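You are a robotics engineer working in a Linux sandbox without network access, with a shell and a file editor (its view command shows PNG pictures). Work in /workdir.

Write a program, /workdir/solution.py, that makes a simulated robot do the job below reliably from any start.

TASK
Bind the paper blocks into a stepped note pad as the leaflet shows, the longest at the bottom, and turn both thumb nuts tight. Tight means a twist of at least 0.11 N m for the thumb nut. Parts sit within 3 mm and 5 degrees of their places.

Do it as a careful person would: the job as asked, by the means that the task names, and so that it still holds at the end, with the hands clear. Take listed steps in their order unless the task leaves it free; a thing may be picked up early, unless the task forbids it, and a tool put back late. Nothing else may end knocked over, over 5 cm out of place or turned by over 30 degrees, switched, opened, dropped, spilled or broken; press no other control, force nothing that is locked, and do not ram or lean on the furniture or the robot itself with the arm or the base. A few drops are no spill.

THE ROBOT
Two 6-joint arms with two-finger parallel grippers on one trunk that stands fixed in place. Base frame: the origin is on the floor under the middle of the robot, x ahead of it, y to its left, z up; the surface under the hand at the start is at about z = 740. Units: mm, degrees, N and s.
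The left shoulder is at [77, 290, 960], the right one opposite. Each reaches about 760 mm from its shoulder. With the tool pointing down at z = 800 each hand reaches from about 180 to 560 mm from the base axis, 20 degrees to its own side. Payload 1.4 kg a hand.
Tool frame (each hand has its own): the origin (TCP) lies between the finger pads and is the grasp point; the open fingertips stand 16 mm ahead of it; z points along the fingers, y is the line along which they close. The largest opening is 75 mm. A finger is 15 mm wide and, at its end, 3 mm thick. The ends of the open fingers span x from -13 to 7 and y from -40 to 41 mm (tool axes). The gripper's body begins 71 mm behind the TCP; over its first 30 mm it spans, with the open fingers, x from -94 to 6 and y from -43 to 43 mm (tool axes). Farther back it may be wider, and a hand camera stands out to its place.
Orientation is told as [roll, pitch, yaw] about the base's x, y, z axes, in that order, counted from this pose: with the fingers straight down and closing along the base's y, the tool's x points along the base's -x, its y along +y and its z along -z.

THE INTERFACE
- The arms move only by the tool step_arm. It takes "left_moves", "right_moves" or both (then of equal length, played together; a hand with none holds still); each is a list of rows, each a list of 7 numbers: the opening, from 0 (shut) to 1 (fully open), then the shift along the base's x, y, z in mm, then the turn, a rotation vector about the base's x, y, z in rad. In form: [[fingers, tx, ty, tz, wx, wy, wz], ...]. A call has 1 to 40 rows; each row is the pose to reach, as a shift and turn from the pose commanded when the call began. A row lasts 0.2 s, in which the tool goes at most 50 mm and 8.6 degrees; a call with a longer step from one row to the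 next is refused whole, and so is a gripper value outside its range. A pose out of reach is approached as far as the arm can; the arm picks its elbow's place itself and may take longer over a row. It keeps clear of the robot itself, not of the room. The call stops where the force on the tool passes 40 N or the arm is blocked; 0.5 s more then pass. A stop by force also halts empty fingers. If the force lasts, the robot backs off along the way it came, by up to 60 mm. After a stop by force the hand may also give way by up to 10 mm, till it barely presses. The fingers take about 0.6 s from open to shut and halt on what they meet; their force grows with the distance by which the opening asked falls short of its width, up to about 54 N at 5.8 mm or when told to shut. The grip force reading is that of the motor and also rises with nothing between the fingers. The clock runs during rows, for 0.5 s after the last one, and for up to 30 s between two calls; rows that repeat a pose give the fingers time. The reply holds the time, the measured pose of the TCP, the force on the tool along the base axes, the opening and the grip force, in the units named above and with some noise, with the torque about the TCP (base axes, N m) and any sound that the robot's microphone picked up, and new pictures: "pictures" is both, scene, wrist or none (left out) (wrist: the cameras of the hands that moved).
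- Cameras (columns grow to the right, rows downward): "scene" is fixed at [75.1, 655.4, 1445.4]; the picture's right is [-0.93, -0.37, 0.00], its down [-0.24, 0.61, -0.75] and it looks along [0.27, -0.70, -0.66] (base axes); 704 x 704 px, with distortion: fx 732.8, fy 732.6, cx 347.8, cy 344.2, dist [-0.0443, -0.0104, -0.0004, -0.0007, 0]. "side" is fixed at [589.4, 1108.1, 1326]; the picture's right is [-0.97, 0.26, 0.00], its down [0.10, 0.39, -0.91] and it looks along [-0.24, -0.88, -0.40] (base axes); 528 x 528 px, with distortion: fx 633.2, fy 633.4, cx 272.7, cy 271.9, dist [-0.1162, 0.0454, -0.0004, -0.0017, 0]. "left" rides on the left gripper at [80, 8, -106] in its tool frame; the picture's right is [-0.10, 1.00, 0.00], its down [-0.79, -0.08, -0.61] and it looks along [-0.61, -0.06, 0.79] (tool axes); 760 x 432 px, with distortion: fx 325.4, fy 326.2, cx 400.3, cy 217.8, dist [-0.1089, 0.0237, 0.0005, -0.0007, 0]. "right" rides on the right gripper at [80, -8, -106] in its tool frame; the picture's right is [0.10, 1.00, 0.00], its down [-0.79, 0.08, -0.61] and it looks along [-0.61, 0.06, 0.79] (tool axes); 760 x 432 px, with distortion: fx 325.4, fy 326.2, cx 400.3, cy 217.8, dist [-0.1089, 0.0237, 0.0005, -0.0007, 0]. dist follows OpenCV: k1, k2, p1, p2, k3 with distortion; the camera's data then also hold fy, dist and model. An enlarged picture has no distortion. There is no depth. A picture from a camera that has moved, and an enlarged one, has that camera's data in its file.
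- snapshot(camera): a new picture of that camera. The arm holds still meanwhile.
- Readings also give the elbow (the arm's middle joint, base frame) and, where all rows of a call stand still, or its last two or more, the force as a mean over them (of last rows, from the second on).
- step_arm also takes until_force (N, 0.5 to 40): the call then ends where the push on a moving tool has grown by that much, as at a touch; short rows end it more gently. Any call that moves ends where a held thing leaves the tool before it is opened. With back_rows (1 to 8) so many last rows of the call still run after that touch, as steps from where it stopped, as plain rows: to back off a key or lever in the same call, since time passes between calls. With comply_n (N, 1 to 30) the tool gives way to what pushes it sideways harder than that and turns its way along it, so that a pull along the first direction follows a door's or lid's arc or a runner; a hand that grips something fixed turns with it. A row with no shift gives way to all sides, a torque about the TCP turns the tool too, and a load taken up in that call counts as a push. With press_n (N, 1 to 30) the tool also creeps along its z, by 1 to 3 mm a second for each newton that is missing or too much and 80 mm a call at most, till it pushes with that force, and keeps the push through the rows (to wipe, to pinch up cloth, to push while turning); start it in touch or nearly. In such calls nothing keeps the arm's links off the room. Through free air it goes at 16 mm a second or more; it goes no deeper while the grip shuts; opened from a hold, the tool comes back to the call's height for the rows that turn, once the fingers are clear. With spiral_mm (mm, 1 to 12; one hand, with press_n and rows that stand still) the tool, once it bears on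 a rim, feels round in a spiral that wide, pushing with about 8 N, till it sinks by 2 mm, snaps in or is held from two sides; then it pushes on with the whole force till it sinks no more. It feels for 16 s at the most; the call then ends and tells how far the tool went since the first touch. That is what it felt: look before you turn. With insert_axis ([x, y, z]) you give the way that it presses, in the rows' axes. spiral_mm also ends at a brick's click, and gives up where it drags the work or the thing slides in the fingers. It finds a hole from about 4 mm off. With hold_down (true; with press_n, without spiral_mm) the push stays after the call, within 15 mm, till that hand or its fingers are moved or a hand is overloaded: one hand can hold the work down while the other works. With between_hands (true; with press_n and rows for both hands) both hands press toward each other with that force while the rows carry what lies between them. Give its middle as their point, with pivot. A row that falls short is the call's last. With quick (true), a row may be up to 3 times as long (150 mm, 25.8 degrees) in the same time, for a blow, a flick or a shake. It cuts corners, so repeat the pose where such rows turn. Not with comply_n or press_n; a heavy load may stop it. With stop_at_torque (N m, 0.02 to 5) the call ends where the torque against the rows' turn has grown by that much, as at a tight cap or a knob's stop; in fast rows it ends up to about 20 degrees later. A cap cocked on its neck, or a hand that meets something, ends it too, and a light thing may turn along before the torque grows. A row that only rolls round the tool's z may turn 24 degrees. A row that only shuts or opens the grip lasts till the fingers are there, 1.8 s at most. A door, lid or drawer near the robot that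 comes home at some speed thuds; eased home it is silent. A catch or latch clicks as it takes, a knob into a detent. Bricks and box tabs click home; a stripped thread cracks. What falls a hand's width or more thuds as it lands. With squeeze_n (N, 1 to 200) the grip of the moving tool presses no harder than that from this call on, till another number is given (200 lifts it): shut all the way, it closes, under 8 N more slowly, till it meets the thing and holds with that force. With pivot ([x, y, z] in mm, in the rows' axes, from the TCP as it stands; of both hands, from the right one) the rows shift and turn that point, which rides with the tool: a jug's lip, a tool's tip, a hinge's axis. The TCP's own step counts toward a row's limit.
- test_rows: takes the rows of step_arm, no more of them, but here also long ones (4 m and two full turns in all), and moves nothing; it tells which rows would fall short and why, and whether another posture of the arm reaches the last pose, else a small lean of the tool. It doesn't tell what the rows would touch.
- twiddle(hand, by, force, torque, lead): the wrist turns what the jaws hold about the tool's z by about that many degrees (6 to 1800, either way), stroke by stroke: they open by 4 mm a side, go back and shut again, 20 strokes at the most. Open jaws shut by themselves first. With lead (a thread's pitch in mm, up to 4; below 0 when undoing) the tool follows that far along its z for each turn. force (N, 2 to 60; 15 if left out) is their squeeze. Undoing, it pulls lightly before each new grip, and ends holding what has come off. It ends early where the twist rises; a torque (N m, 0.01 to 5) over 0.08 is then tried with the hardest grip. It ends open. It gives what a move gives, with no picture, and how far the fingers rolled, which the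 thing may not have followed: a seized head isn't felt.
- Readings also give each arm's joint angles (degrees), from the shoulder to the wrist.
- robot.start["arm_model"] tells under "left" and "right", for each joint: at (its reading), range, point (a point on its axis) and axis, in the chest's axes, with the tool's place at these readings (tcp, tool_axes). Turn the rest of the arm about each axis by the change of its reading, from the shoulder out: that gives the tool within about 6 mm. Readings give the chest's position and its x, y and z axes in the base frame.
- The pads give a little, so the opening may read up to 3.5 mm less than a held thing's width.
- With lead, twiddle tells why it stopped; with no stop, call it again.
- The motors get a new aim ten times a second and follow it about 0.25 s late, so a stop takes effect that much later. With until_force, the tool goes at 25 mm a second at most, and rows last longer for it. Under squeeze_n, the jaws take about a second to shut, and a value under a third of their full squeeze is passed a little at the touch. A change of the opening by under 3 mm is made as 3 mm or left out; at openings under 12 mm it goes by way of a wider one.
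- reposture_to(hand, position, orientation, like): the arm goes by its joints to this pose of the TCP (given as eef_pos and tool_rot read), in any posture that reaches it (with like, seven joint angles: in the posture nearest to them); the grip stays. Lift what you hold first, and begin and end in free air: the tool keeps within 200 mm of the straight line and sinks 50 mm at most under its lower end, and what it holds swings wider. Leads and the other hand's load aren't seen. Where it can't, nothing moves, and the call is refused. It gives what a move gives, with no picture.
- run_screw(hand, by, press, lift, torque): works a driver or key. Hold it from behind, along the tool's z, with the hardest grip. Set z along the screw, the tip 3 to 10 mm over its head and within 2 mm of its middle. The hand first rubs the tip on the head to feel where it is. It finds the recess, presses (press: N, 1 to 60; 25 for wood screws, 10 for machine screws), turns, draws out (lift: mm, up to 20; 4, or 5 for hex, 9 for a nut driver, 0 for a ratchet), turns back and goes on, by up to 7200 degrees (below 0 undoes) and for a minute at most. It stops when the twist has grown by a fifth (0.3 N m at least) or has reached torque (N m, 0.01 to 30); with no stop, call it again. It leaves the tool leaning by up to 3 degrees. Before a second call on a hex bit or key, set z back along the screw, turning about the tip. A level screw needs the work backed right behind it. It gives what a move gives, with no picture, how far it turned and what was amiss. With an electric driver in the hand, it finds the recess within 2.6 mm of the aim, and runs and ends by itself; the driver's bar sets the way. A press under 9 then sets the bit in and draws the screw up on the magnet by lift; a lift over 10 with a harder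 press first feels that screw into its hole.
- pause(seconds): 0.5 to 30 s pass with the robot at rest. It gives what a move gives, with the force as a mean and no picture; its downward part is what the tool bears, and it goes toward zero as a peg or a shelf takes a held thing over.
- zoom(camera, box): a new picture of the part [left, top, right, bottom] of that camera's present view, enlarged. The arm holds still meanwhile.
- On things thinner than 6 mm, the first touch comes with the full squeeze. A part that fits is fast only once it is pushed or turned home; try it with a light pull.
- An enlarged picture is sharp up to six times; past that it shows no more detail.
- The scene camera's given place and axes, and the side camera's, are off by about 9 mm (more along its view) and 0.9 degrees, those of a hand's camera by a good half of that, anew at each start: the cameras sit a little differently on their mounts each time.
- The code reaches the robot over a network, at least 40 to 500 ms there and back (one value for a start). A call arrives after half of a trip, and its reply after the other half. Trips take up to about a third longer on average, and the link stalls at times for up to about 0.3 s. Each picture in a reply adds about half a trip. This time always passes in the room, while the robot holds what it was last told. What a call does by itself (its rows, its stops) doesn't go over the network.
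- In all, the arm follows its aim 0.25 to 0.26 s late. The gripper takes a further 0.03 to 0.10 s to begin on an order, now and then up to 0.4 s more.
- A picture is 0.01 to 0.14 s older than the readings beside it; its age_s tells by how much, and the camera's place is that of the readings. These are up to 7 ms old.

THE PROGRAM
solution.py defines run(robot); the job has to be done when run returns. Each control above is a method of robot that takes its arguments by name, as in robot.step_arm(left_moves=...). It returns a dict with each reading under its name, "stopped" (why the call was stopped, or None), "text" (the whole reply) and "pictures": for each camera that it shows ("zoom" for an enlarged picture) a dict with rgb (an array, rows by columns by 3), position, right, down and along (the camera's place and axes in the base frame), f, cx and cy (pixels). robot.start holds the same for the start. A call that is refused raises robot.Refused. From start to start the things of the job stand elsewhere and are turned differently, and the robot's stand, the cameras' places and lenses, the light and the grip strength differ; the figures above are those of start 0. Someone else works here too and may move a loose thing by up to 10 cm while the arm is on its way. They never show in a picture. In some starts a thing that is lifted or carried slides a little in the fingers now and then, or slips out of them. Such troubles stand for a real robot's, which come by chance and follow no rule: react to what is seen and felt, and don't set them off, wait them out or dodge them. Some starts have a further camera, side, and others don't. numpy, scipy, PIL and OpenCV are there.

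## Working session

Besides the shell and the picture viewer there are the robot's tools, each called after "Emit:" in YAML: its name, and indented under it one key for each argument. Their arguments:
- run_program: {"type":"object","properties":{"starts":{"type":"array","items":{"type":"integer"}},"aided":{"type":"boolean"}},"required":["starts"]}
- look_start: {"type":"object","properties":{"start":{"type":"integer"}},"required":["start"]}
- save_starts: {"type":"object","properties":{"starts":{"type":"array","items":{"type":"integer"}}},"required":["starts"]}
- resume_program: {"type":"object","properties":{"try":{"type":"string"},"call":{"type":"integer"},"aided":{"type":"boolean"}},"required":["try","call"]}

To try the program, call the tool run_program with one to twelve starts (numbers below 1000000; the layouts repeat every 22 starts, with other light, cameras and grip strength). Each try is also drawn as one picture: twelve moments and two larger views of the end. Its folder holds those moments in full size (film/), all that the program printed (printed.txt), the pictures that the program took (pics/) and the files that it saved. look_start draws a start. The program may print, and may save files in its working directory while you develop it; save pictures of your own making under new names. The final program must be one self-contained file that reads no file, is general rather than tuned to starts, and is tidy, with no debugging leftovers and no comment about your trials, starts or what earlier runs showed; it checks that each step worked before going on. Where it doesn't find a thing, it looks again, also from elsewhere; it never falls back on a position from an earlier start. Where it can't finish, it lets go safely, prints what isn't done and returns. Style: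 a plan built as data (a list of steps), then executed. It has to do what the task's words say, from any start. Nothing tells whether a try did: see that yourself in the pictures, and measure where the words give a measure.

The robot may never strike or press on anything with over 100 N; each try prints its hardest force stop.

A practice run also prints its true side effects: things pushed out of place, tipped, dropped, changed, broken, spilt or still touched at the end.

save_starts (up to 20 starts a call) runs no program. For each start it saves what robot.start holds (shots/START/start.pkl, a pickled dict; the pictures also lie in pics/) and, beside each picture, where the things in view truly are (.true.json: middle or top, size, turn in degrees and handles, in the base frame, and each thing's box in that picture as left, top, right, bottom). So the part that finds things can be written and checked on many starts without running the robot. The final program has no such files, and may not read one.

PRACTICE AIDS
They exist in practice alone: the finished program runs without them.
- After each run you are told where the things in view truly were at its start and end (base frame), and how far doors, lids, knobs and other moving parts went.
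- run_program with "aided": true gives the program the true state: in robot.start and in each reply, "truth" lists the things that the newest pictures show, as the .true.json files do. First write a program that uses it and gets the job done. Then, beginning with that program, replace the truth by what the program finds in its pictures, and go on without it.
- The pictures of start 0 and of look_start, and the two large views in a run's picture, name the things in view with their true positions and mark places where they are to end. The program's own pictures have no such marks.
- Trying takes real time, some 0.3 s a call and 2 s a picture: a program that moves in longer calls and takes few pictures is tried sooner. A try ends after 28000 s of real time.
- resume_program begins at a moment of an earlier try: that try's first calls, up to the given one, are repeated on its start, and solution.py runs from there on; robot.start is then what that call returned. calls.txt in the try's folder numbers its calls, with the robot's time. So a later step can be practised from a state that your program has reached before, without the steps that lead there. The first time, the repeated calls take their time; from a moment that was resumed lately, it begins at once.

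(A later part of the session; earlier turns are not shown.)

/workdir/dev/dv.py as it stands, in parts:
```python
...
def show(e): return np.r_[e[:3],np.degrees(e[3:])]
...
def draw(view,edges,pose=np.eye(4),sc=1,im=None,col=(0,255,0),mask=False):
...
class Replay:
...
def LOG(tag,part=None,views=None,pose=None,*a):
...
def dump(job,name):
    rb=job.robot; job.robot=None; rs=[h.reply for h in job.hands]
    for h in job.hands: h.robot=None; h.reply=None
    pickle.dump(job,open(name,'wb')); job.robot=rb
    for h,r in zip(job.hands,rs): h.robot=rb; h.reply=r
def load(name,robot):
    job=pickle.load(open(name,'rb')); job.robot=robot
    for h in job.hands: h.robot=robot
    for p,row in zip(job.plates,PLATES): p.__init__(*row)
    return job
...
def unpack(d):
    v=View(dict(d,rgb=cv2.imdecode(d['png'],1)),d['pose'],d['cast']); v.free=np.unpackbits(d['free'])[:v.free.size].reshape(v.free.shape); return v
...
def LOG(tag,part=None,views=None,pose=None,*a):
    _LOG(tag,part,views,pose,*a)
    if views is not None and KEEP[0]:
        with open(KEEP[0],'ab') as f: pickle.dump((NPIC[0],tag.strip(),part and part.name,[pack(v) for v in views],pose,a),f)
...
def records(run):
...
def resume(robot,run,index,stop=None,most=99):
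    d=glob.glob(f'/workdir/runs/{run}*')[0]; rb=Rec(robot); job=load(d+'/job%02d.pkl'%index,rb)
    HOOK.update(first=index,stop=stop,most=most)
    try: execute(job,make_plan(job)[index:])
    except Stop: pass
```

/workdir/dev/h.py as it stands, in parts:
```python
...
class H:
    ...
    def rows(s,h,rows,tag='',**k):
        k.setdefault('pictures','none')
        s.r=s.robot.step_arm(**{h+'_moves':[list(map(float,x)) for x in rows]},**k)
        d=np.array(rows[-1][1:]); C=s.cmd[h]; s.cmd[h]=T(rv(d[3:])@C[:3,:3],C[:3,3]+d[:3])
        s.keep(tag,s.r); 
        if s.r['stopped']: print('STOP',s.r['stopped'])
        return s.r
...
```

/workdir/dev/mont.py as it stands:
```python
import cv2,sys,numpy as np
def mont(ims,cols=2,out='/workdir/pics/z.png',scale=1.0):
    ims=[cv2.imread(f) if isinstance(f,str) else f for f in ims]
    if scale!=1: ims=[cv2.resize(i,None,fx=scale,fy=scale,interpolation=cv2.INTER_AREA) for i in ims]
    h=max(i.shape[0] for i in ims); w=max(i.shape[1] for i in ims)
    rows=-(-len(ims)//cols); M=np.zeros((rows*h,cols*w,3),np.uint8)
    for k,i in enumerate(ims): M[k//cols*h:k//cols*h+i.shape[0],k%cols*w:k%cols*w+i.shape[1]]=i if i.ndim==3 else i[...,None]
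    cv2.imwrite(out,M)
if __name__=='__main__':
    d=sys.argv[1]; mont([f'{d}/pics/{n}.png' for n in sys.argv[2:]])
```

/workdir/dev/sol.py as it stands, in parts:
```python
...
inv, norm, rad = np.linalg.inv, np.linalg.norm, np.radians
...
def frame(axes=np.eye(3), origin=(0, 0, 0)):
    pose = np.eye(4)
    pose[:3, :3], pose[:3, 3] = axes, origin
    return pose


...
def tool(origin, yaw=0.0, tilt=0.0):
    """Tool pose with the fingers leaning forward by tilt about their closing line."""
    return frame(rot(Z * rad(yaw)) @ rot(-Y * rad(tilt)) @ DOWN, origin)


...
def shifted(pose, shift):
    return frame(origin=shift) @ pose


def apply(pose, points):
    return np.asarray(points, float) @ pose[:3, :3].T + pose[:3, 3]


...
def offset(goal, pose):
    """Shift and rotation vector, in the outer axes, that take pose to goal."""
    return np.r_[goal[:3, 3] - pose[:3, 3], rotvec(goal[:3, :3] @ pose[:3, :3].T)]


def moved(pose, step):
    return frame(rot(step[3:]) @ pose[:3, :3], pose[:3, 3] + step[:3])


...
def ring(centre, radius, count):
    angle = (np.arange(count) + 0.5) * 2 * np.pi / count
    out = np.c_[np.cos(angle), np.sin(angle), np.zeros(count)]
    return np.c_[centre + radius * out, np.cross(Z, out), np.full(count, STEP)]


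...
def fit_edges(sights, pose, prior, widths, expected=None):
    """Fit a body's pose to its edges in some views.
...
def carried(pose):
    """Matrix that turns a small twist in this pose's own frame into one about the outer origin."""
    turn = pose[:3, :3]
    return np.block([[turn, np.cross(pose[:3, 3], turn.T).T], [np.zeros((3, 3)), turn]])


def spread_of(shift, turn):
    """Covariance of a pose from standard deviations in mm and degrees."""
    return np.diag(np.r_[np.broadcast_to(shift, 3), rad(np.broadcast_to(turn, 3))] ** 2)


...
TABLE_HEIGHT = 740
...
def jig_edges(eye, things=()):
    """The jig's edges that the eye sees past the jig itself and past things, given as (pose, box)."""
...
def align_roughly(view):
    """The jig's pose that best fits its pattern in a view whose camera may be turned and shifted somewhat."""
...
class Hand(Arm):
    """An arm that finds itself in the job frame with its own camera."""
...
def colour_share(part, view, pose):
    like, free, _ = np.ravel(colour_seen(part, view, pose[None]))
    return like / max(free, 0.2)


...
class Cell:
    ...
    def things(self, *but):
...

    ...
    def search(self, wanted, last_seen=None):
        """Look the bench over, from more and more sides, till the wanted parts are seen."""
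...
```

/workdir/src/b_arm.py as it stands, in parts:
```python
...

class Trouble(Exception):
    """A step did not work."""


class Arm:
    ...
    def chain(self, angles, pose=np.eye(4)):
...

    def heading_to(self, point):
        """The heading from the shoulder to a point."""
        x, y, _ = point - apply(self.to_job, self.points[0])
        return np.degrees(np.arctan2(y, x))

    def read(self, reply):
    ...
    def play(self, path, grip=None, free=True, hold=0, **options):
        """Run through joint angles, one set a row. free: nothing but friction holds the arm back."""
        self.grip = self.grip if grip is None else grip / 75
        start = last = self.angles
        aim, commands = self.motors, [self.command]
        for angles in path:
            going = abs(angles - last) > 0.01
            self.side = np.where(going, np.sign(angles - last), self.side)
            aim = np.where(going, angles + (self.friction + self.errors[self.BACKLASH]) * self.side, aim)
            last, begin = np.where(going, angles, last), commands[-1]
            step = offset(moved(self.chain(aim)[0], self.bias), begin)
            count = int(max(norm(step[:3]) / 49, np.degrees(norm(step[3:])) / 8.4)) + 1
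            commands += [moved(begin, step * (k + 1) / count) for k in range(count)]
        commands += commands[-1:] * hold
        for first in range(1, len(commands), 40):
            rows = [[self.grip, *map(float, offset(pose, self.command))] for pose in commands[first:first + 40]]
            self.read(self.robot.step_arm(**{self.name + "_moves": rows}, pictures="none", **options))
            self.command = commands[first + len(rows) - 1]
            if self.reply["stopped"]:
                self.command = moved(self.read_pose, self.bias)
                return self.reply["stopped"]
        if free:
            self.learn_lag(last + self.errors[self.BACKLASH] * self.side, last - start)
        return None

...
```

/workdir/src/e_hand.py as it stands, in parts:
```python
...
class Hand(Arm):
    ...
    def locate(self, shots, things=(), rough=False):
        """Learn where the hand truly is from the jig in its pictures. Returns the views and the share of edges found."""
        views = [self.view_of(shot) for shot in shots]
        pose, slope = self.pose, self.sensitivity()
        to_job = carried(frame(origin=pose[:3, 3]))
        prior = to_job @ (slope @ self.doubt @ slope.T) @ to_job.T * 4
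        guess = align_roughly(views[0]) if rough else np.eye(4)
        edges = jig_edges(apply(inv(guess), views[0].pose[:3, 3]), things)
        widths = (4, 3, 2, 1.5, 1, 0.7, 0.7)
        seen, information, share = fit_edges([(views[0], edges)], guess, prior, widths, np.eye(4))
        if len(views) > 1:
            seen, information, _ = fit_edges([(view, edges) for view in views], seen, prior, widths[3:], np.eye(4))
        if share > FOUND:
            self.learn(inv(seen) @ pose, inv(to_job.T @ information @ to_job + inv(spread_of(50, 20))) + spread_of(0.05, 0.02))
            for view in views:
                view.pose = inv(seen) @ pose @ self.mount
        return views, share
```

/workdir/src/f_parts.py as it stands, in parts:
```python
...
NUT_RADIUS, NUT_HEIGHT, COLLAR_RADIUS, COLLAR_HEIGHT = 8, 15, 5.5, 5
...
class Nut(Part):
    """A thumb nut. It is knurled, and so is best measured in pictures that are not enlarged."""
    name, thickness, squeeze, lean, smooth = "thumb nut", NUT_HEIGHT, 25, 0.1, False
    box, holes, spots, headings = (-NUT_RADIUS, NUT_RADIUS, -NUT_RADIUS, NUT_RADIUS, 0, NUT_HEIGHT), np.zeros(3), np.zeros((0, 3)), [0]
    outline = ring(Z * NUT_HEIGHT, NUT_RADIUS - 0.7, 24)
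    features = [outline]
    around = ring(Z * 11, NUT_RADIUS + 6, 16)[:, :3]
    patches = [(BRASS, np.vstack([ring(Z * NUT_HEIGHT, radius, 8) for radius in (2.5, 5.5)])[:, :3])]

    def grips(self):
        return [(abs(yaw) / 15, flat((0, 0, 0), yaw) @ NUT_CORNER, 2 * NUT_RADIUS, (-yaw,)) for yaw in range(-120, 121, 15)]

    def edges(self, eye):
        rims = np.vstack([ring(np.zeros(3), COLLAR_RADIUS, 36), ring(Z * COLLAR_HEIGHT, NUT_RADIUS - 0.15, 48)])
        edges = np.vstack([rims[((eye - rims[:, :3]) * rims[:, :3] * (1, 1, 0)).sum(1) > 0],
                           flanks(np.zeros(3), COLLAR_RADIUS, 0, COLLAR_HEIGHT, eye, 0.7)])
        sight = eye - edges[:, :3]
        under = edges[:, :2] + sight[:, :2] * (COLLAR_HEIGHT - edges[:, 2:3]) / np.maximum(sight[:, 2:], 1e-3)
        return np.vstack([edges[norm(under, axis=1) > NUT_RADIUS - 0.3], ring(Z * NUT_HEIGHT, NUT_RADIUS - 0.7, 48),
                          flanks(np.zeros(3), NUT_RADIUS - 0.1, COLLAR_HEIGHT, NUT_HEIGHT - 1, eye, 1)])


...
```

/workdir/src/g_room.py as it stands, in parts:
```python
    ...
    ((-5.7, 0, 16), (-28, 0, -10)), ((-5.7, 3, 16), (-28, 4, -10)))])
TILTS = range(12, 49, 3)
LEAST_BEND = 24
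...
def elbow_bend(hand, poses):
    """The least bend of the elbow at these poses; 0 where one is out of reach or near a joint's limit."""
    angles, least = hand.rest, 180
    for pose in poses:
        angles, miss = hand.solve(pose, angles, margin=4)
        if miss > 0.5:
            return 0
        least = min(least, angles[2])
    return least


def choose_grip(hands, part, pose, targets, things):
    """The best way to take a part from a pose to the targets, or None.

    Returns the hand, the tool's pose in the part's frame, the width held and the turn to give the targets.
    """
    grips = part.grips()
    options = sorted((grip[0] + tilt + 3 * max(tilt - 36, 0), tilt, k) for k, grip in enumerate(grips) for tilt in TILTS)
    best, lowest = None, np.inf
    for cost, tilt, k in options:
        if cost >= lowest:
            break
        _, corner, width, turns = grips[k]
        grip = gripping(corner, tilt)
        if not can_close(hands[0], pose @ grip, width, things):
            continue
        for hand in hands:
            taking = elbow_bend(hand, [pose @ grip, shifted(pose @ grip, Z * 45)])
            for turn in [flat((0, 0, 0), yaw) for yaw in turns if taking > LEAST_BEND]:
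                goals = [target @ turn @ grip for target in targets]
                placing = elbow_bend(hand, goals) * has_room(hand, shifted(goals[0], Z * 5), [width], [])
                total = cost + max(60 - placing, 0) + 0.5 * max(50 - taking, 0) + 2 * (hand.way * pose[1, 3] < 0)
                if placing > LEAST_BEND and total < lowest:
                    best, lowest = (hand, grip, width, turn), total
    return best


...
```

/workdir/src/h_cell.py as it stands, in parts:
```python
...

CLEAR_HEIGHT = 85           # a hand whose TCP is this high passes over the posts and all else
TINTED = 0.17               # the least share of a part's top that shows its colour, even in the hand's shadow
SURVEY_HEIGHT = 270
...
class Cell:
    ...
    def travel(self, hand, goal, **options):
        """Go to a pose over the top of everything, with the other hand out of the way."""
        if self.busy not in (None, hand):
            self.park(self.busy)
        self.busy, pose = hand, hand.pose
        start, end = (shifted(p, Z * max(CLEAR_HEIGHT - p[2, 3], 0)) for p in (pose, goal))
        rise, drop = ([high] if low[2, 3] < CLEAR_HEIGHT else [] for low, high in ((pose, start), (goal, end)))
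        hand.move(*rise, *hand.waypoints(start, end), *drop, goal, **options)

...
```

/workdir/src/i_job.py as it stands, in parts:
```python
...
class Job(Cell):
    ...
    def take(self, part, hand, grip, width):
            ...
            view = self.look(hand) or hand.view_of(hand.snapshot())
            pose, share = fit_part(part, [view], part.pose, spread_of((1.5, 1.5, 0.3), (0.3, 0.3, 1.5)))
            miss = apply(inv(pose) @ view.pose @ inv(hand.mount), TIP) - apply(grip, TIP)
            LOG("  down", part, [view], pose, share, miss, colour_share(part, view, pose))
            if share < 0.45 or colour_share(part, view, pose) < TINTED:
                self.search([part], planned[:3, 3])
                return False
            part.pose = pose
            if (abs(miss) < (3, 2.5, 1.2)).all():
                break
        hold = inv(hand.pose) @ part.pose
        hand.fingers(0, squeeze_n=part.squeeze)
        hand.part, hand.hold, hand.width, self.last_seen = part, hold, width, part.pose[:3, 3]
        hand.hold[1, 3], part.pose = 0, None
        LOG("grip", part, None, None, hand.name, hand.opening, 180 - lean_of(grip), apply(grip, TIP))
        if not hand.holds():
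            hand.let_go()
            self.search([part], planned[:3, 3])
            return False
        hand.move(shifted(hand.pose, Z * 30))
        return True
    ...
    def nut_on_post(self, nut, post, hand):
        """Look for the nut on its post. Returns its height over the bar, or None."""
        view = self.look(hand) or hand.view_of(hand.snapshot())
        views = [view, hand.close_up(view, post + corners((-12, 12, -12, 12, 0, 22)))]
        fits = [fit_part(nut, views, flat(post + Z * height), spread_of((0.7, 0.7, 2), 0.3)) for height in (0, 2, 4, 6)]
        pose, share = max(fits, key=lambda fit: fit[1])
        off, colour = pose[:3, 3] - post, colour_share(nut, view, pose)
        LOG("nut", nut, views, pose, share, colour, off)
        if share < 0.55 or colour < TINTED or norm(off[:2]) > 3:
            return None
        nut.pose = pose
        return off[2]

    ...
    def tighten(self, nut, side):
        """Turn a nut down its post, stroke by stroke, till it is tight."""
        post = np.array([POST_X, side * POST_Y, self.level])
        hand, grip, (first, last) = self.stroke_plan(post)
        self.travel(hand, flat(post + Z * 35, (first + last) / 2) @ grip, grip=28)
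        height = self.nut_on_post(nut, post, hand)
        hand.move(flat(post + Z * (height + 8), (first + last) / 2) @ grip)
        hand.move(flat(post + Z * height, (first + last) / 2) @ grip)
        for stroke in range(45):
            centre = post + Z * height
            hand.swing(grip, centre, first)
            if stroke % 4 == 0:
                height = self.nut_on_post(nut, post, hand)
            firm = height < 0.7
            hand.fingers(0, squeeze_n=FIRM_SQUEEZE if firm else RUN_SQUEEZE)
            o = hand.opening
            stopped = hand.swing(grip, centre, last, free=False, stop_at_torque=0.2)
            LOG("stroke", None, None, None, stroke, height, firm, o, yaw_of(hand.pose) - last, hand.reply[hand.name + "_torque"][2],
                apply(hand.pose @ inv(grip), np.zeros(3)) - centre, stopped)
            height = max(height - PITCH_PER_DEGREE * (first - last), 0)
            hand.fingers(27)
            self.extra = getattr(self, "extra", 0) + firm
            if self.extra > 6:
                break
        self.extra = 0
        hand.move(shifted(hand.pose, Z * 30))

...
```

```bash
cd /workdir/dev; cat > rp.py <<'E'
from dv import *
rb=Replay(sys.argv[1]); a,b=int(sys.argv[2]),int(sys.argv[3]); full=len(sys.argv)>4
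for i,(n,k,r) in enumerate(rb.log[a:b],a):
    if isinstance(r,str): print(i+1,n,'REFUSED',r); continue
    if n!='step_arm': print(i+1,n); continue
    h='left' if 'left_moves' in k else 'right'; rows=k[h+'_moves']
    t=r['text']
    print(i+1,h,len(rows),np.round(rows[-1],2),{a:b for a,b in k.items() if a not in(h+'_moves','pictures')},r[h+'_eef_pos'],r[h+'_tool_rot'],r[h+'_joint angles'],'F',r[h+'_wrist_force'],r['stopped'])
    if full: print('    ',[l for l in t.split('\n') if not l.startswith(('left_','right_','time','chest'))])
E
python3 rp.py 035 0 14 f
```

```text
1 right 15 [   0.91 -287.26 -311.02  119.74   -0.01    0.63    0.02] {} [259.5, -304.2, 968.9] [1.5, 0.8, -2.3] [-2.4, -5.4, 0.0, 112.4, 73.8, 88.5, -0.1] F [0.4, 1.4, -0.5] None
     ["right joints allow a turn about the tool's z of: [130.0, -120.0]"]
2 left 14 [   0.37   50.3  -274.23 -179.32    0.05   -0.55   -0.  ] {} [309.8, 56.4, 804.5] [1.1, -29.0, -1.4] [49.8, 19.6, 0.0, 125.7, 15.3, 112.1, 44.9] F [0.1, 0.2, 1.5] None
     ["left hand out of reach, approached as far as the arm can: row 12 (row 12: the arm would meet the robot's body; short by 7.0 mm and 0.0 degrees)", "left joints allow a turn about the tool's z of: [170.0, -70.0]"]
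3 snapshot
4 left 4 [  0.37   1.31  -1.46 -31.1   -0.02  -0.03  -0.01] {} [310.0, 56.6, 804.6] [1.2, -29.0, -1.4] [49.8, 19.6, 0.0, 125.7, 15.3, 112.1, 44.9] F [-0.1, 0.0, 0.6] None
     ["left hand out of reach, approached as far as the arm can: row 1 (row 1: the arm would meet the robot's body; short by 22.0 mm and 1.0 degrees)", "left joints allow a turn about the tool's z of: [170.0, -70.0]"]
5 left 37 [  0.37   2.26  -2.87 -26.03   0.01   0.02   0.01] {'comply_n': 30} [309.2, 57.0, 801.7] [2.1, -27.9, -1.7] [49.7, 20.8, 0.0, 124.6, 16.7, 111.8, 45.0] F [-0.4, 1.8, 2.9] None
     ["left hand out of reach, approached as far as the arm can: row 17 (row 17: the arm would meet the robot's body; short by 0.0 mm and 0.0 degrees)", "left joints allow a turn about the tool's z of: [170.0, -70.0]"]
6 left 39 [  0.37   1.24  -1.05 -23.73   0.01   0.02   0.  ] {'comply_n': 30} [308.2, 58.4, 800.3] [2.7, -27.2, -1.9] [49.6, 21.2, 0.0, 124.1, 17.6, 111.7, 45.0] F [0.1, 0.9, 3.3] None
     ["left hand out of reach, approached as far as the arm can: row 18 (row 18: the arm would meet the robot's body; short by 0.0 mm and 0.0 degrees)", "left joints allow a turn about the tool's z of: [170.0, -70.0]"]
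7 snapshot
8 left 38 [  0.37   3.47   0.62 -18.81   0.01   0.01   0.01] {'comply_n': 30} [308.3, 61.8, 798.1] [3.4, -26.4, -1.7] [49.1, 21.7, 0.0, 123.8, 18.5, 111.5, 45.1] F [-0.7, -0.4, 2.0] None
     ["left hand out of reach, approached as far as the arm can: row 23 (row 23: the arm would meet the robot's body; short by 0.0 mm and 0.0 degrees)", "left joints allow a turn about the tool's z of: [170.0, -70.0]"]
9 snapshot
10 left 36 [  0.37   0.59  -3.93 -17.53   0.01   0.01  -0.  ] {'comply_n': 30} [307.5, 60.4, 797.1] [3.5, -26.0, -2.0] [49.3, 22.2, 0.0, 123.3, 18.9, 111.3, 45.2] F [-2.8, 2.2, 2.2] None
     ["left hand out of reach, approached as far as the arm can: row 21 (row 21: the arm would meet the robot's body; short by 1.0 mm and 0.0 degrees)", "left joints allow a turn about the tool's z of: [170.0, -70.0]"]
11 snapshot
12 left 4 [0. 0. 0. 0. 0. 0. 0.] {'squeeze_n': 25} [307.7, 60.2, 797.2] [3.4, -26.0, -2.0] [49.3, 22.1, 0.0, 123.3, 18.8, 111.2, 45.0] F [0.5, 0.7, 1.5] None
     ["left joints allow a turn about the tool's z of: [170.0, -70.0]"]
13 left 4 [0.37 0.   0.   0.   0.   0.   0.  ] {} [306.8, 59.5, 797.1] [3.4, -26.0, -2.2] [49.4, 22.1, 0.0, 123.3, 18.7, 111.2, 45.1] F [1.7, 0.7, 2.2] None
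     ["left joints allow a turn about the tool's z of: [170.0, -70.0]"]
14 left 6 [ 0.37 -4.18  5.07 77.74 -0.01 -0.   -0.  ] {} [301.1, 65.3, 868.2] [3.3, -25.8, -2.1] [49.4, 11.6, 0.0, 118.1, 34.6, 111.0, 45.2] F [0.0, 0.2, -1.0] None
     ["left joints allow a turn about the tool's z of: [170.0, -70.0]"]
```

```bash
cd /workdir; cat > solution.py <<'E'
import sys; sys.path.insert(0,'/workdir/dev')
from dv import *
import re
def run(robot):
    out=[]
    for name in ('left','right'):
        h=Hand(robot,name)
        first=True
        for y in ((-100,0,60,150,290,420) if name=='left' else (-60,60)):
          for yaw in (0,-40,40):
            line=[]
            for tilt in (0,12,24,36,48):
                xs=list(range(460,190,-10))
                rows=[[1.0,*map(float,offset(tool((x,y,752),yaw,tilt),h.command))] for x in xs]
                r=robot.test_rows(**{name+'_moves':rows}); t=r['text']
                out.append((name,y,yaw,tilt,xs,t))
                if first: print({k:v for k,v in r.items() if k!='pictures'}); first=False
    pickle.dump(out,open('probe.pkl','wb'))
E
```

```text
(no output)
```

Emit:
run_program:
  starts: [1]

```text
start 1: the program ran to its end; ended at 24 s after 120 calls; force stops 0; side effects: none; picture: runs/036_start1/film.png
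truly, at the start (base frame, mm): purple paper block middle [522.0, 113.0, 755.0], turned -89.0 degrees; blue paper block middle [526.0, -175.0, 755.0], turned -91.0 degrees; teal paper block middle [530.0, -95.0, 755.0], turned -89.0 degrees; green paper block middle [534.0, 196.0, 755.0], turned -91.0 degrees; yellow paper block middle [538.0, -259.0, 755.0], turned -89.0 degrees; orange paper block middle [385.0, 115.0, 755.0], turned -91.0 degrees; red paper block middle [389.0, -176.0, 755.0], turned -89.0 degrees; pink paper block middle [551.0, 287.0, 755.0], turned -91.0 degrees; front cover middle [397.0, 196.0, 755.0], turned -89.0 degrees; binding bar middle [361.0, -16.0, 742.0], turned -143.0 degrees; thumb nut middle [315.0, 48.0, 747.0], turned -88.0 degrees; thumb nut middle [301.0, -56.0, 747.0], turned -61.0 degrees; green tape roll middle [455.0, 400.0, 747.0], turned -90.0 degrees; back board middle [493.0, 10.0, 763.0], turned -90.0 degrees; blue tape roll middle [390.0, 475.0, 747.0], turned -90.0 degrees; red tape roll middle [552.0, 400.0, 747.0], turned -90.0 degrees
truly, at the end (base frame, mm): purple paper block middle [522.0, 113.0, 755.0], turned -89.0 degrees; blue paper block middle [526.0, -175.0, 755.0], turned -91.0 degrees; teal paper block middle [530.0, -95.0, 755.0], turned -89.0 degrees; green paper block middle [534.0, 196.0, 755.0], turned -91.0 degrees; yellow paper block middle [538.0, -259.0, 755.0], turned -89.0 degrees; orange paper block middle [385.0, 115.0, 755.0], turned -91.0 degrees; red paper block middle [389.0, -176.0, 755.0], turned -89.0 degrees; pink paper block middle [551.0, 287.0, 755.0], turned -91.0 degrees; front cover middle [397.0, 196.0, 755.0], turned -89.0 degrees; binding bar middle [361.0,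 -16.0, 742.0], turned -143.0 degrees; thumb nut middle [315.0, 48.0, 747.0], turned -88.0 degrees; thumb nut middle [301.0, -56.0, 747.0], turned -61.0 degrees; green tape roll middle [455.0, 400.0, 747.0], turned -90.0 degrees; back board middle [493.0, 10.0, 763.0], turned -90.0 degrees; blue tape roll middle [390.0, 475.0, 747.0], turned -90.0 degrees; red tape roll middle [552.0, 400.0, 747.0], turned -90.0 degrees
{'stopped': None, 'text': "left hand would fall short: row 1, 2, 3, 4, 5, 6, 7, 8, 9, 10, 11, 12, 13, 14, 15, 16, 17, 18, 19, 20, 21, 22, 23, 24, 25, 26, 27 (row 1: the arm can't take that pose from this posture; short by 85.0 mm and 0.0 degrees; no clear posture reaches the last pose from here)", 'left hand would fall short': "row 1, 2, 3, 4, 5, 6, 7, 8, 9, 10, 11, 12, 13, 14, 15, 16, 17, 18, 19, 20, 21, 22, 23, 24, 25, 26, 27 (row 1: the arm can't take that pose from this posture; short by 85.0 mm and 0.0 degrees; no clear posture reaches the last pose from here)"}
{'stopped': None, 'text': "right hand would fall short: row 23, 24, 25, 26, 27 (row 23: the arm would meet the robot's body; short by 13.0 mm and 0.0 degrees; no clear posture reaches the last pose from here; it does with the tool turned by [-11.0, 11.0, 0.0] degrees about the base axes)", 'right hand would fall short': "row 23, 24, 25, 26, 27 (row 23: the arm would meet the robot's body; short by 13.0 mm and 0.0 degrees; no clear posture reaches the last pose from here; it does with the tool turned by [-11.0, 11.0, 0.0] degrees about the base axes)"}
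```

```bash
cd /workdir/dev; cat > pb.py <<'E'
from dv import *
import re
out=pickle.load(open('/workdir/runs/036_start1/probe.pkl','rb'))
for k in range(0,len(out),5):
    s='%5s y%4d yaw%3d '%out[k][:3]
    for name,y,yaw,tilt,xs,t in out[k:k+5]:
        m=re.search(r'short: row ([\d, ]+)',t); bad=set(map(int,m.group(1).split(','))) if m else set()
        ok=[x for i,x in enumerate(xs) if i+1 not in bad]
        s+=' | %s%s'%((min(ok),max(ok)) if ok else '   none   ','B' if 'body' in t else ' ')
    print(s)
print(out[7][-1]); print(out[12][-1])
E
python3 pb.py
```

```text
 left y-100 yaw  0  |    none     |    none     |    none     |    none     |    none    
 left y-100 yaw-40  |    none     |    none     |    none     | (450, 460)  | (430, 460) 
 left y-100 yaw 40  |    none     |    none     |    none     |    none     |    none    
 left y   0 yaw  0  | (250, 460)B | (290, 460)  | (330, 460)  | (340, 460)  | (300, 460)B
 left y   0 yaw-40  | (400, 450)  | (310, 460)  | (280, 460)B | (280, 460)B | (270, 460)B
 left y   0 yaw 40  | (240, 460)B | (270, 460)B | (340, 460)  |    none     |    none    
 left y  60 yaw  0  | (250, 460)B | (290, 460)B | (310, 460)B | (320, 460)B | (300, 460)B
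 left y  60 yaw-40  | (230, 460)B | (260, 460)B | (280, 460)B | (280, 460)B | (270, 460)B
 left y  60 yaw 40  | (240, 460)B | (270, 460)B | (290, 460)B | (300, 460)B | (280, 460)B
 left y 150 yaw  0  | (200, 460)B | (290, 460)B | (310, 460)B | (320, 460)B | (300, 460)B
 left y 150 yaw-40  | (230, 460)B | (260, 460)B | (280, 460)B | (280, 460)B | (270, 460)B
 left y 150 yaw 40  | (240, 460)B | (270, 460)B | (290, 460)B | (300, 460)B | (280, 460)B
 left y 290 yaw  0  | (250, 460)B | (290, 460)B | (310, 460)B | (320, 460)B | (310, 460) 
 left y 290 yaw-40  | (240, 460)B | (260, 460)B | (280, 460)B | (280, 460)B | (270, 460)B
 left y 290 yaw 40  | (240, 460)B | (270, 460)B | (290, 460)B | (300, 460)B | (280, 460)B
 left y 420 yaw  0  | (250, 460)B | (290, 460)B | (310, 460)B | (320, 460)B | (300, 460)B
 left y 420 yaw-40  | (210, 460)B | (220, 460)B | (230, 460)B | (240, 460)B | (240, 460)B
 left y 420 yaw 40  | (240, 460)B | (270, 460)B | (290, 460)B | (300, 460)B | (280, 460) 
right y -60 yaw  0  | (250, 460)B | (290, 460)B | (310, 460)B | (320, 460)B | (300, 460)B
right y -60 yaw-40  | (240, 460)B | (270, 460)B | (290, 460)B | (300, 460)B | (280, 460)B
right y -60 yaw 40  | (240, 460)B | (260, 460)B | (280, 460)B | (280, 460)B | (270, 460)B
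right y  60 yaw  0  | (260, 410)  | (290, 460)B | (310, 460)B | (320, 460)B | (300, 460)B
right y  60 yaw-40  | (240, 450)  | (270, 460)B | (340, 460)  | (400, 460)  |    none    
right y  60 yaw 40  | (300, 400)  | (260, 460)B | (280, 460)B | (280, 460)B | (270, 460)B
left hand would fall short: row 1, 2, 3, 4, 5, 6, 7, 8, 9, 10, 11, 12, 13, 14, 15, 16, 17, 18, 19, 20, 21, 22, 23, 24, 25, 26, 27 (row 1: the arm would meet the other arm; short by 70.0 mm and 9.0 degrees; no clear posture reaches the last pose from here)
left hand would fall short: row 1, 2, 3, 4, 5, 6, 7, 8, 9, 10, 11, 12, 13, 14, 15, 16, 17, 18, 19, 20, 21, 22, 23, 24, 25, 26, 27 (row 1: the arm would meet the other arm; short by 107.0 mm and 13.0 degrees; no clear posture reaches the last pose from here)
```

View /workdir/start0/pics/000_side.png

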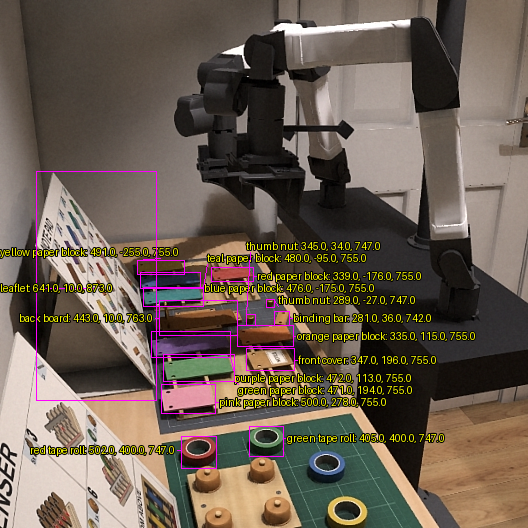

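```bash
cd /workdir/runs/035_start1; python3 - <<'E'
import sys; sys.path.insert(0,'/workdir/dev')
from mont import mont
mont(['dbg/%03d.jpg'%k for k in (22,30,33,34)],cols=1,scale=0.9)
E
```

```text
(no output)
```

View /workdir/pics/z.png

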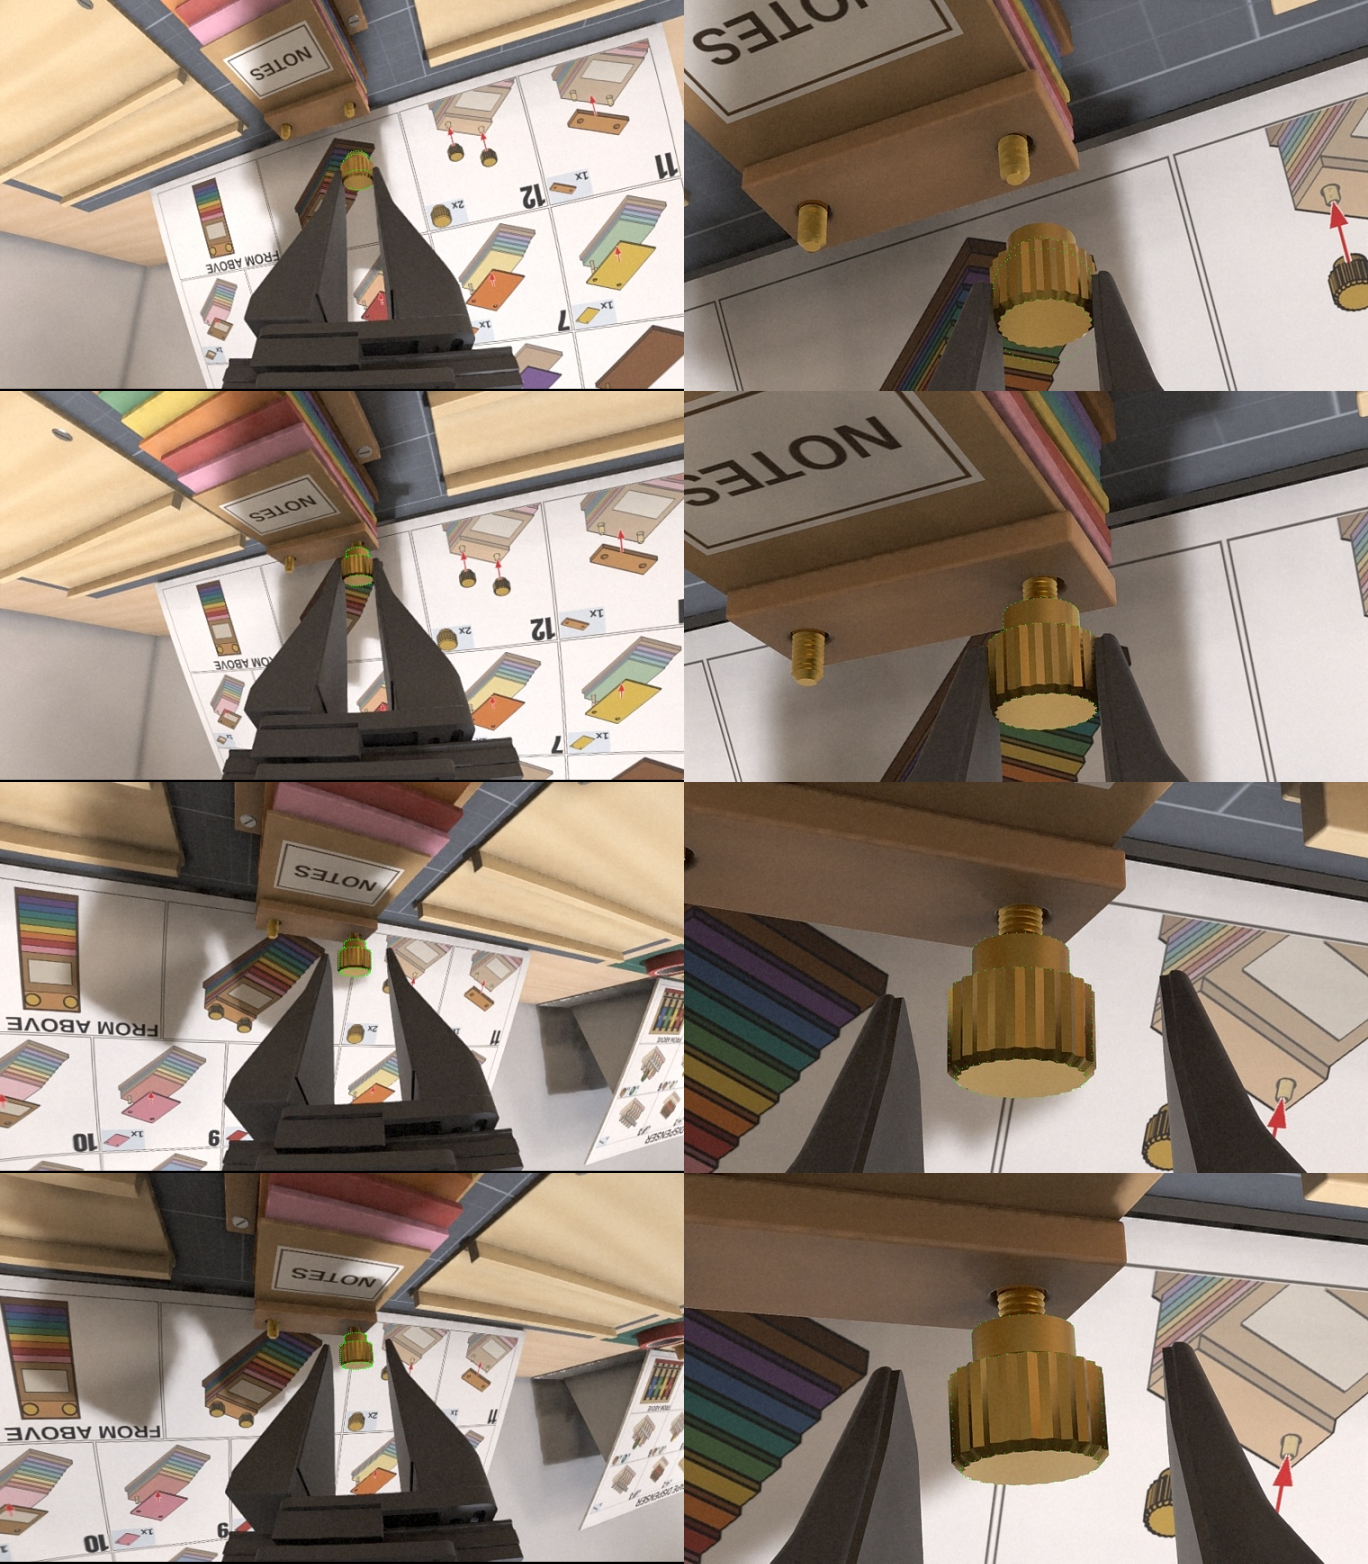

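```bash
cd /workdir/dev; cat > k4.py <<'E'
from dv import *
R={r[1]:r for r in records('035')}
job=pickle.load(open('/workdir/runs/034_start1/job12.pkl','rb')); things=job.things()
run,n,tag,name,vs,pose,a=R[22]; v=unpack(vs[0])
edges=jig_edges(v.pose[:3,3],things)
c=carried(frame(origin=v.pose[:3,3]))
for sp in ((3,1),(6,2)):
  prior=c@spread_of(*sp)@c.T
  for widths in ((4,3,2,1.5,1,.7,.7),(6,5,4,3,2,1.5,1,.7,.7),(8,6,5,4,3,3,2,2,1.5,1,.7,.7)):
    seen,inf,share=fit_edges([(v,edges)],np.eye(4),prior,widths,np.eye(4))
    print(sp,len(widths),'%.2f'%share,show(offset(inv(seen)@v.pose,v.pose)))
g=align_roughly(v); seen2,inf,share=fit_edges([(v,edges)],g,prior,(4,3,2,1.5,1,.7,.7),np.eye(4)); print('rough',share,show(offset(inv(g)@v.pose,v.pose)),show(offset(inv(seen2)@v.pose,v.pose)))
mont([draw(v,edges),draw(v,edges,seen)],cols=1)
E
python3 k4.py
```

```text
(3, 1) 7 0.32 [-6.22 -3.86  0.57 -0.88 -1.22  1.51]
(3, 1) 9 0.62 [ 3.63 -1.34  4.12 -0.56 -0.68 -0.11]
(3, 1) 12 0.62 [ 3.63 -1.34  4.11 -0.56 -0.68 -0.11]
(6, 2) 7 0.33 [-7.83 -4.27  0.19 -0.79 -1.65  1.6 ]
(6, 2) 9 0.63 [ 3.73 -1.27  4.21 -0.56 -0.64 -0.12]
(6, 2) 12 0.62 [ 3.73 -1.29  4.21 -0.56 -0.64 -0.12]
rough 0.30366433314036506 [-8.63  7.99  1.97 -2.19  1.98 -1.65] [ 1.81  1.96  5.31 -1.5   3.47 -0.61]
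```

View /workdir/pics/z.png

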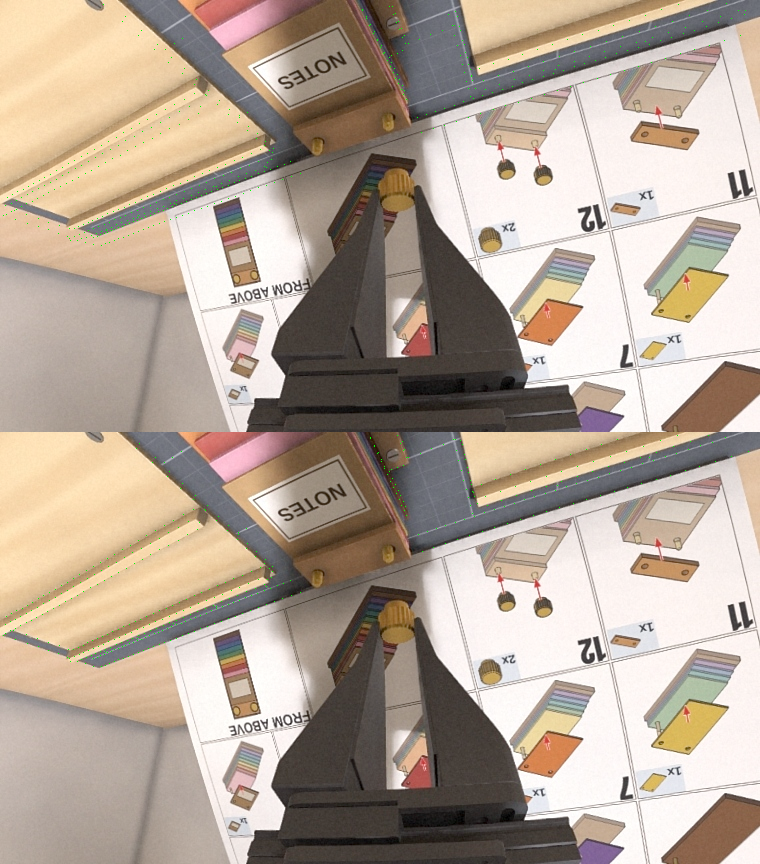

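```bash
cd /workdir; python3 - <<'E'
p='src/e_hand.py'; s=open(p).read()
s=s.replace('''        prior = to_job @ (slope @ self.doubt @ slope.T) @ to_job.T * 4
''','''        prior = to_job @ (4 * slope @ self.doubt @ slope.T + spread_of(1, 0.2)) @ to_job.T
''')
s=s.replace('''        seen, information, share = fit_edges([(views[0], edges)], guess, prior, widths, np.eye(4))
''','''        fits = [fit_edges([(views[0], edges)], guess, prior, widths, np.eye(4))]
        if fits[0][2] < 0.55:
            fits += [fit_edges([(views[0], edges)], shifted(guess, 5 * way), 4 * prior, (6, 5) + widths, np.eye(4))
                     for way in (0 * X, X, -X, Y, -Y, Z, -Z)]
        seen, information, share = max(fits, key=lambda fit: fit[2])
''')
open(p,'w').write(s)

p='src/b_arm.py'; s=open(p).read()
s=s.replace('''            if self.reply["stopped"]:
                self.command = moved(self.read_pose, self.bias)
                return self.reply["stopped"]
''','''            stopped = self.reply["stopped"] or next((told for key, told in self.reply.items() if "out of reach" in key), None)
            if stopped:
                self.command = moved(self.read_pose, self.bias)
                return stopped
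''')
s=s.replace('''    def heading_to(self, point):''','''    def clears_deck(self, angles):
        """Whether the camera keeps off the deck that the arms stand on."""
        x, _, z = apply(self.chain(angles)[0], self.read_mount[:3, 3])
        return x > DECK_FRONT or z > DECK_TOP

    def heading_to(self, point):''')
s=s.replace('''class Trouble(Exception):''','''DECK_FRONT, DECK_TOP = 197, 872         # a hand's camera must keep before or above these, in the base frame


class Trouble(Exception):''')
open(p,'w').write(s)

p='src/g_room.py'; s=open(p).read()
s=s.replace('''        if miss > 0.5:
            return 0''','''        if miss > 0.5 or not hand.clears_deck(angles):
            return 0''')
s=s.replace("0 where one is out of reach or near a joint's limit.","0 where one is out of reach or near a joint's limit or the deck.")
s=s.replace("TILTS = range(12, 49, 3)","TILTS = range(0, 49, 3)")
s=s.replace("(grip[0] + tilt + 3 * max(tilt - 36, 0), tilt, k)","(grip[0] + tilt + 3 * max(tilt - 36, 12 - tilt, 0), tilt, k)")
open(p,'w').write(s)

p='src/h_cell.py'; s=open(p).read()
s=s.replace('''CLEAR_HEIGHT = 85           # a hand whose TCP is this high passes over the posts and all else
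''','''CLEAR_HEIGHT = 85           # a hand whose TCP is this high passes over the posts and all else
''')
s=s.replace('''        start, end = (shifted(p, Z * max(CLEAR_HEIGHT - p[2, 3], 0)) for p in (pose, goal))
        rise, drop = ([high] if low[2, 3] < CLEAR_HEIGHT else [] for low, high in ((pose, start), (goal, end)))
''','''        start, end = (shifted(p, Z * max(CLEAR_HEIGHT - p[2, 3], DECK_TOP + 15 - TABLE_HEIGHT - (p @ hand.mount)[2, 3], 0))
                      for p in (pose, goal))
        rise, drop = ([high] if low[2, 3] < high[2, 3] else [] for low, high in ((pose, start), (goal, end)))
''')
open(p,'w').write(s)

p='src/f_parts.py'; s=open(p).read()
s=s.replace("np.vstack([ring(Z * NUT_HEIGHT, radius, 8) for radius in (2.5, 5.5)])[:, :3])]","np.vstack([ring(Z * height, radius, 8) for height, radius in ((NUT_HEIGHT, 4.5), (7, 4))])[:, :3])]")
open(p,'w').write(s)

p='src/i_job.py'; s=open(p).read()
s=s.replace('''            if (abs(miss) < (3, 2.5, 1.2)).all():
                break
''','''            if (abs(miss) < (3, 2.5, 1.2)).all():
                break
        else:
            return False
''')
s=s.replace('''        off, colour = pose[:3, 3] - post, colour_share(nut, view, pose)
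        LOG("nut", nut, views, pose, share, colour, off)
        if share < 0.55 or colour < TINTED or norm(off[:2]) > 3:''','''        off = pose[:3, 3] - post
        LOG("nut", nut, views, pose, share, colour_share(nut, view, pose), off)
        if share < 0.55 or norm(off[:2]) > 3:''')
s=s.replace("if self.extra > 6:","if self.extra > 5:")
open(p,'w').write(s)
E
python3 dev/build.py; cat > solution.py <<'E'
import sys; sys.path.insert(0,'/workdir/dev')
from dv import *
def run(robot): resume(robot,'034',12,most=2)
E
```

```text
(no output)
```

Emit:
resume_program:
  try: "runs/034_start1"
  call: 426

```text
start 1: the program ran to its end; ended at 1765 s after 404 calls; force stops 0; side effects: none; picture: runs/037_start1/film.png
truly, at the start (base frame, mm): purple paper block middle [522.0, 113.0, 755.0], turned -89.0 degrees; blue paper block middle [526.0, -175.0, 755.0], turned -91.0 degrees; teal paper block middle [530.0, -95.0, 755.0], turned -89.0 degrees; green paper block middle [534.0, 196.0, 755.0], turned -91.0 degrees; yellow paper block middle [538.0, -259.0, 755.0], turned -89.0 degrees; orange paper block middle [385.0, 115.0, 755.0], turned -91.0 degrees; red paper block middle [389.0, -176.0, 755.0], turned -89.0 degrees; pink paper block middle [551.0, 287.0, 755.0], turned -91.0 degrees; front cover middle [397.0, 196.0, 755.0], turned -89.0 degrees; binding bar middle [361.0, -16.0, 742.0], turned -143.0 degrees; thumb nut middle [315.0, 48.0, 747.0], turned -88.0 degrees; thumb nut middle [301.0, -56.0, 747.0], turned -61.0 degrees; green tape roll middle [455.0, 400.0, 747.0], turned -90.0 degrees; back board middle [493.0, 10.0, 763.0], turned -90.0 degrees; blue tape roll middle [390.0, 475.0, 747.0], turned -90.0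 degrees; red tape roll middle [552.0, 400.0, 747.0], turned -90.0 degrees
truly, at the end (base frame, mm): purple paper block middle [495.0, 10.0, 749.0], turned -89.0 degrees; blue paper block middle [499.0, 9.0, 752.0], turned -89.0 degrees; teal paper block middle [503.0, 9.0, 755.0], turned -89.0 degrees; green paper block middle [508.0, 9.0, 758.0], turned -89.0 degrees; yellow paper block middle [512.0, 10.0, 761.0], turned -89.0 degrees; orange paper block middle [516.0, 9.0, 764.0], turned -87.0 degrees; red paper block middle [520.0, 10.0, 767.0], turned -90.0 degrees; pink paper block middle [524.0, 10.0, 770.0], turned -90.0 degrees; front cover middle [528.0, 10.0, 773.0], turned -89.0 degrees; binding bar middle [551.0, 11.0, 776.0], turned -91.0 degrees; thumb nut middle [551.0, 31.0, 786.0], turned -129.0 degrees; thumb nut middle [552.0, -9.0, 786.0], turned -15.0 degrees; blue tape roll middle [390.0, 475.0, 747.0], turned -90.0 degrees; green tape roll middle [455.0, 400.0, 747.0], turned -90.0 degrees; wooden core middle [479.0, 472.0, 761.0], turned -90.0 degrees; yellow tape roll middle [395.0, 565.0, 747.0], turned -90.0 degrees
done
```

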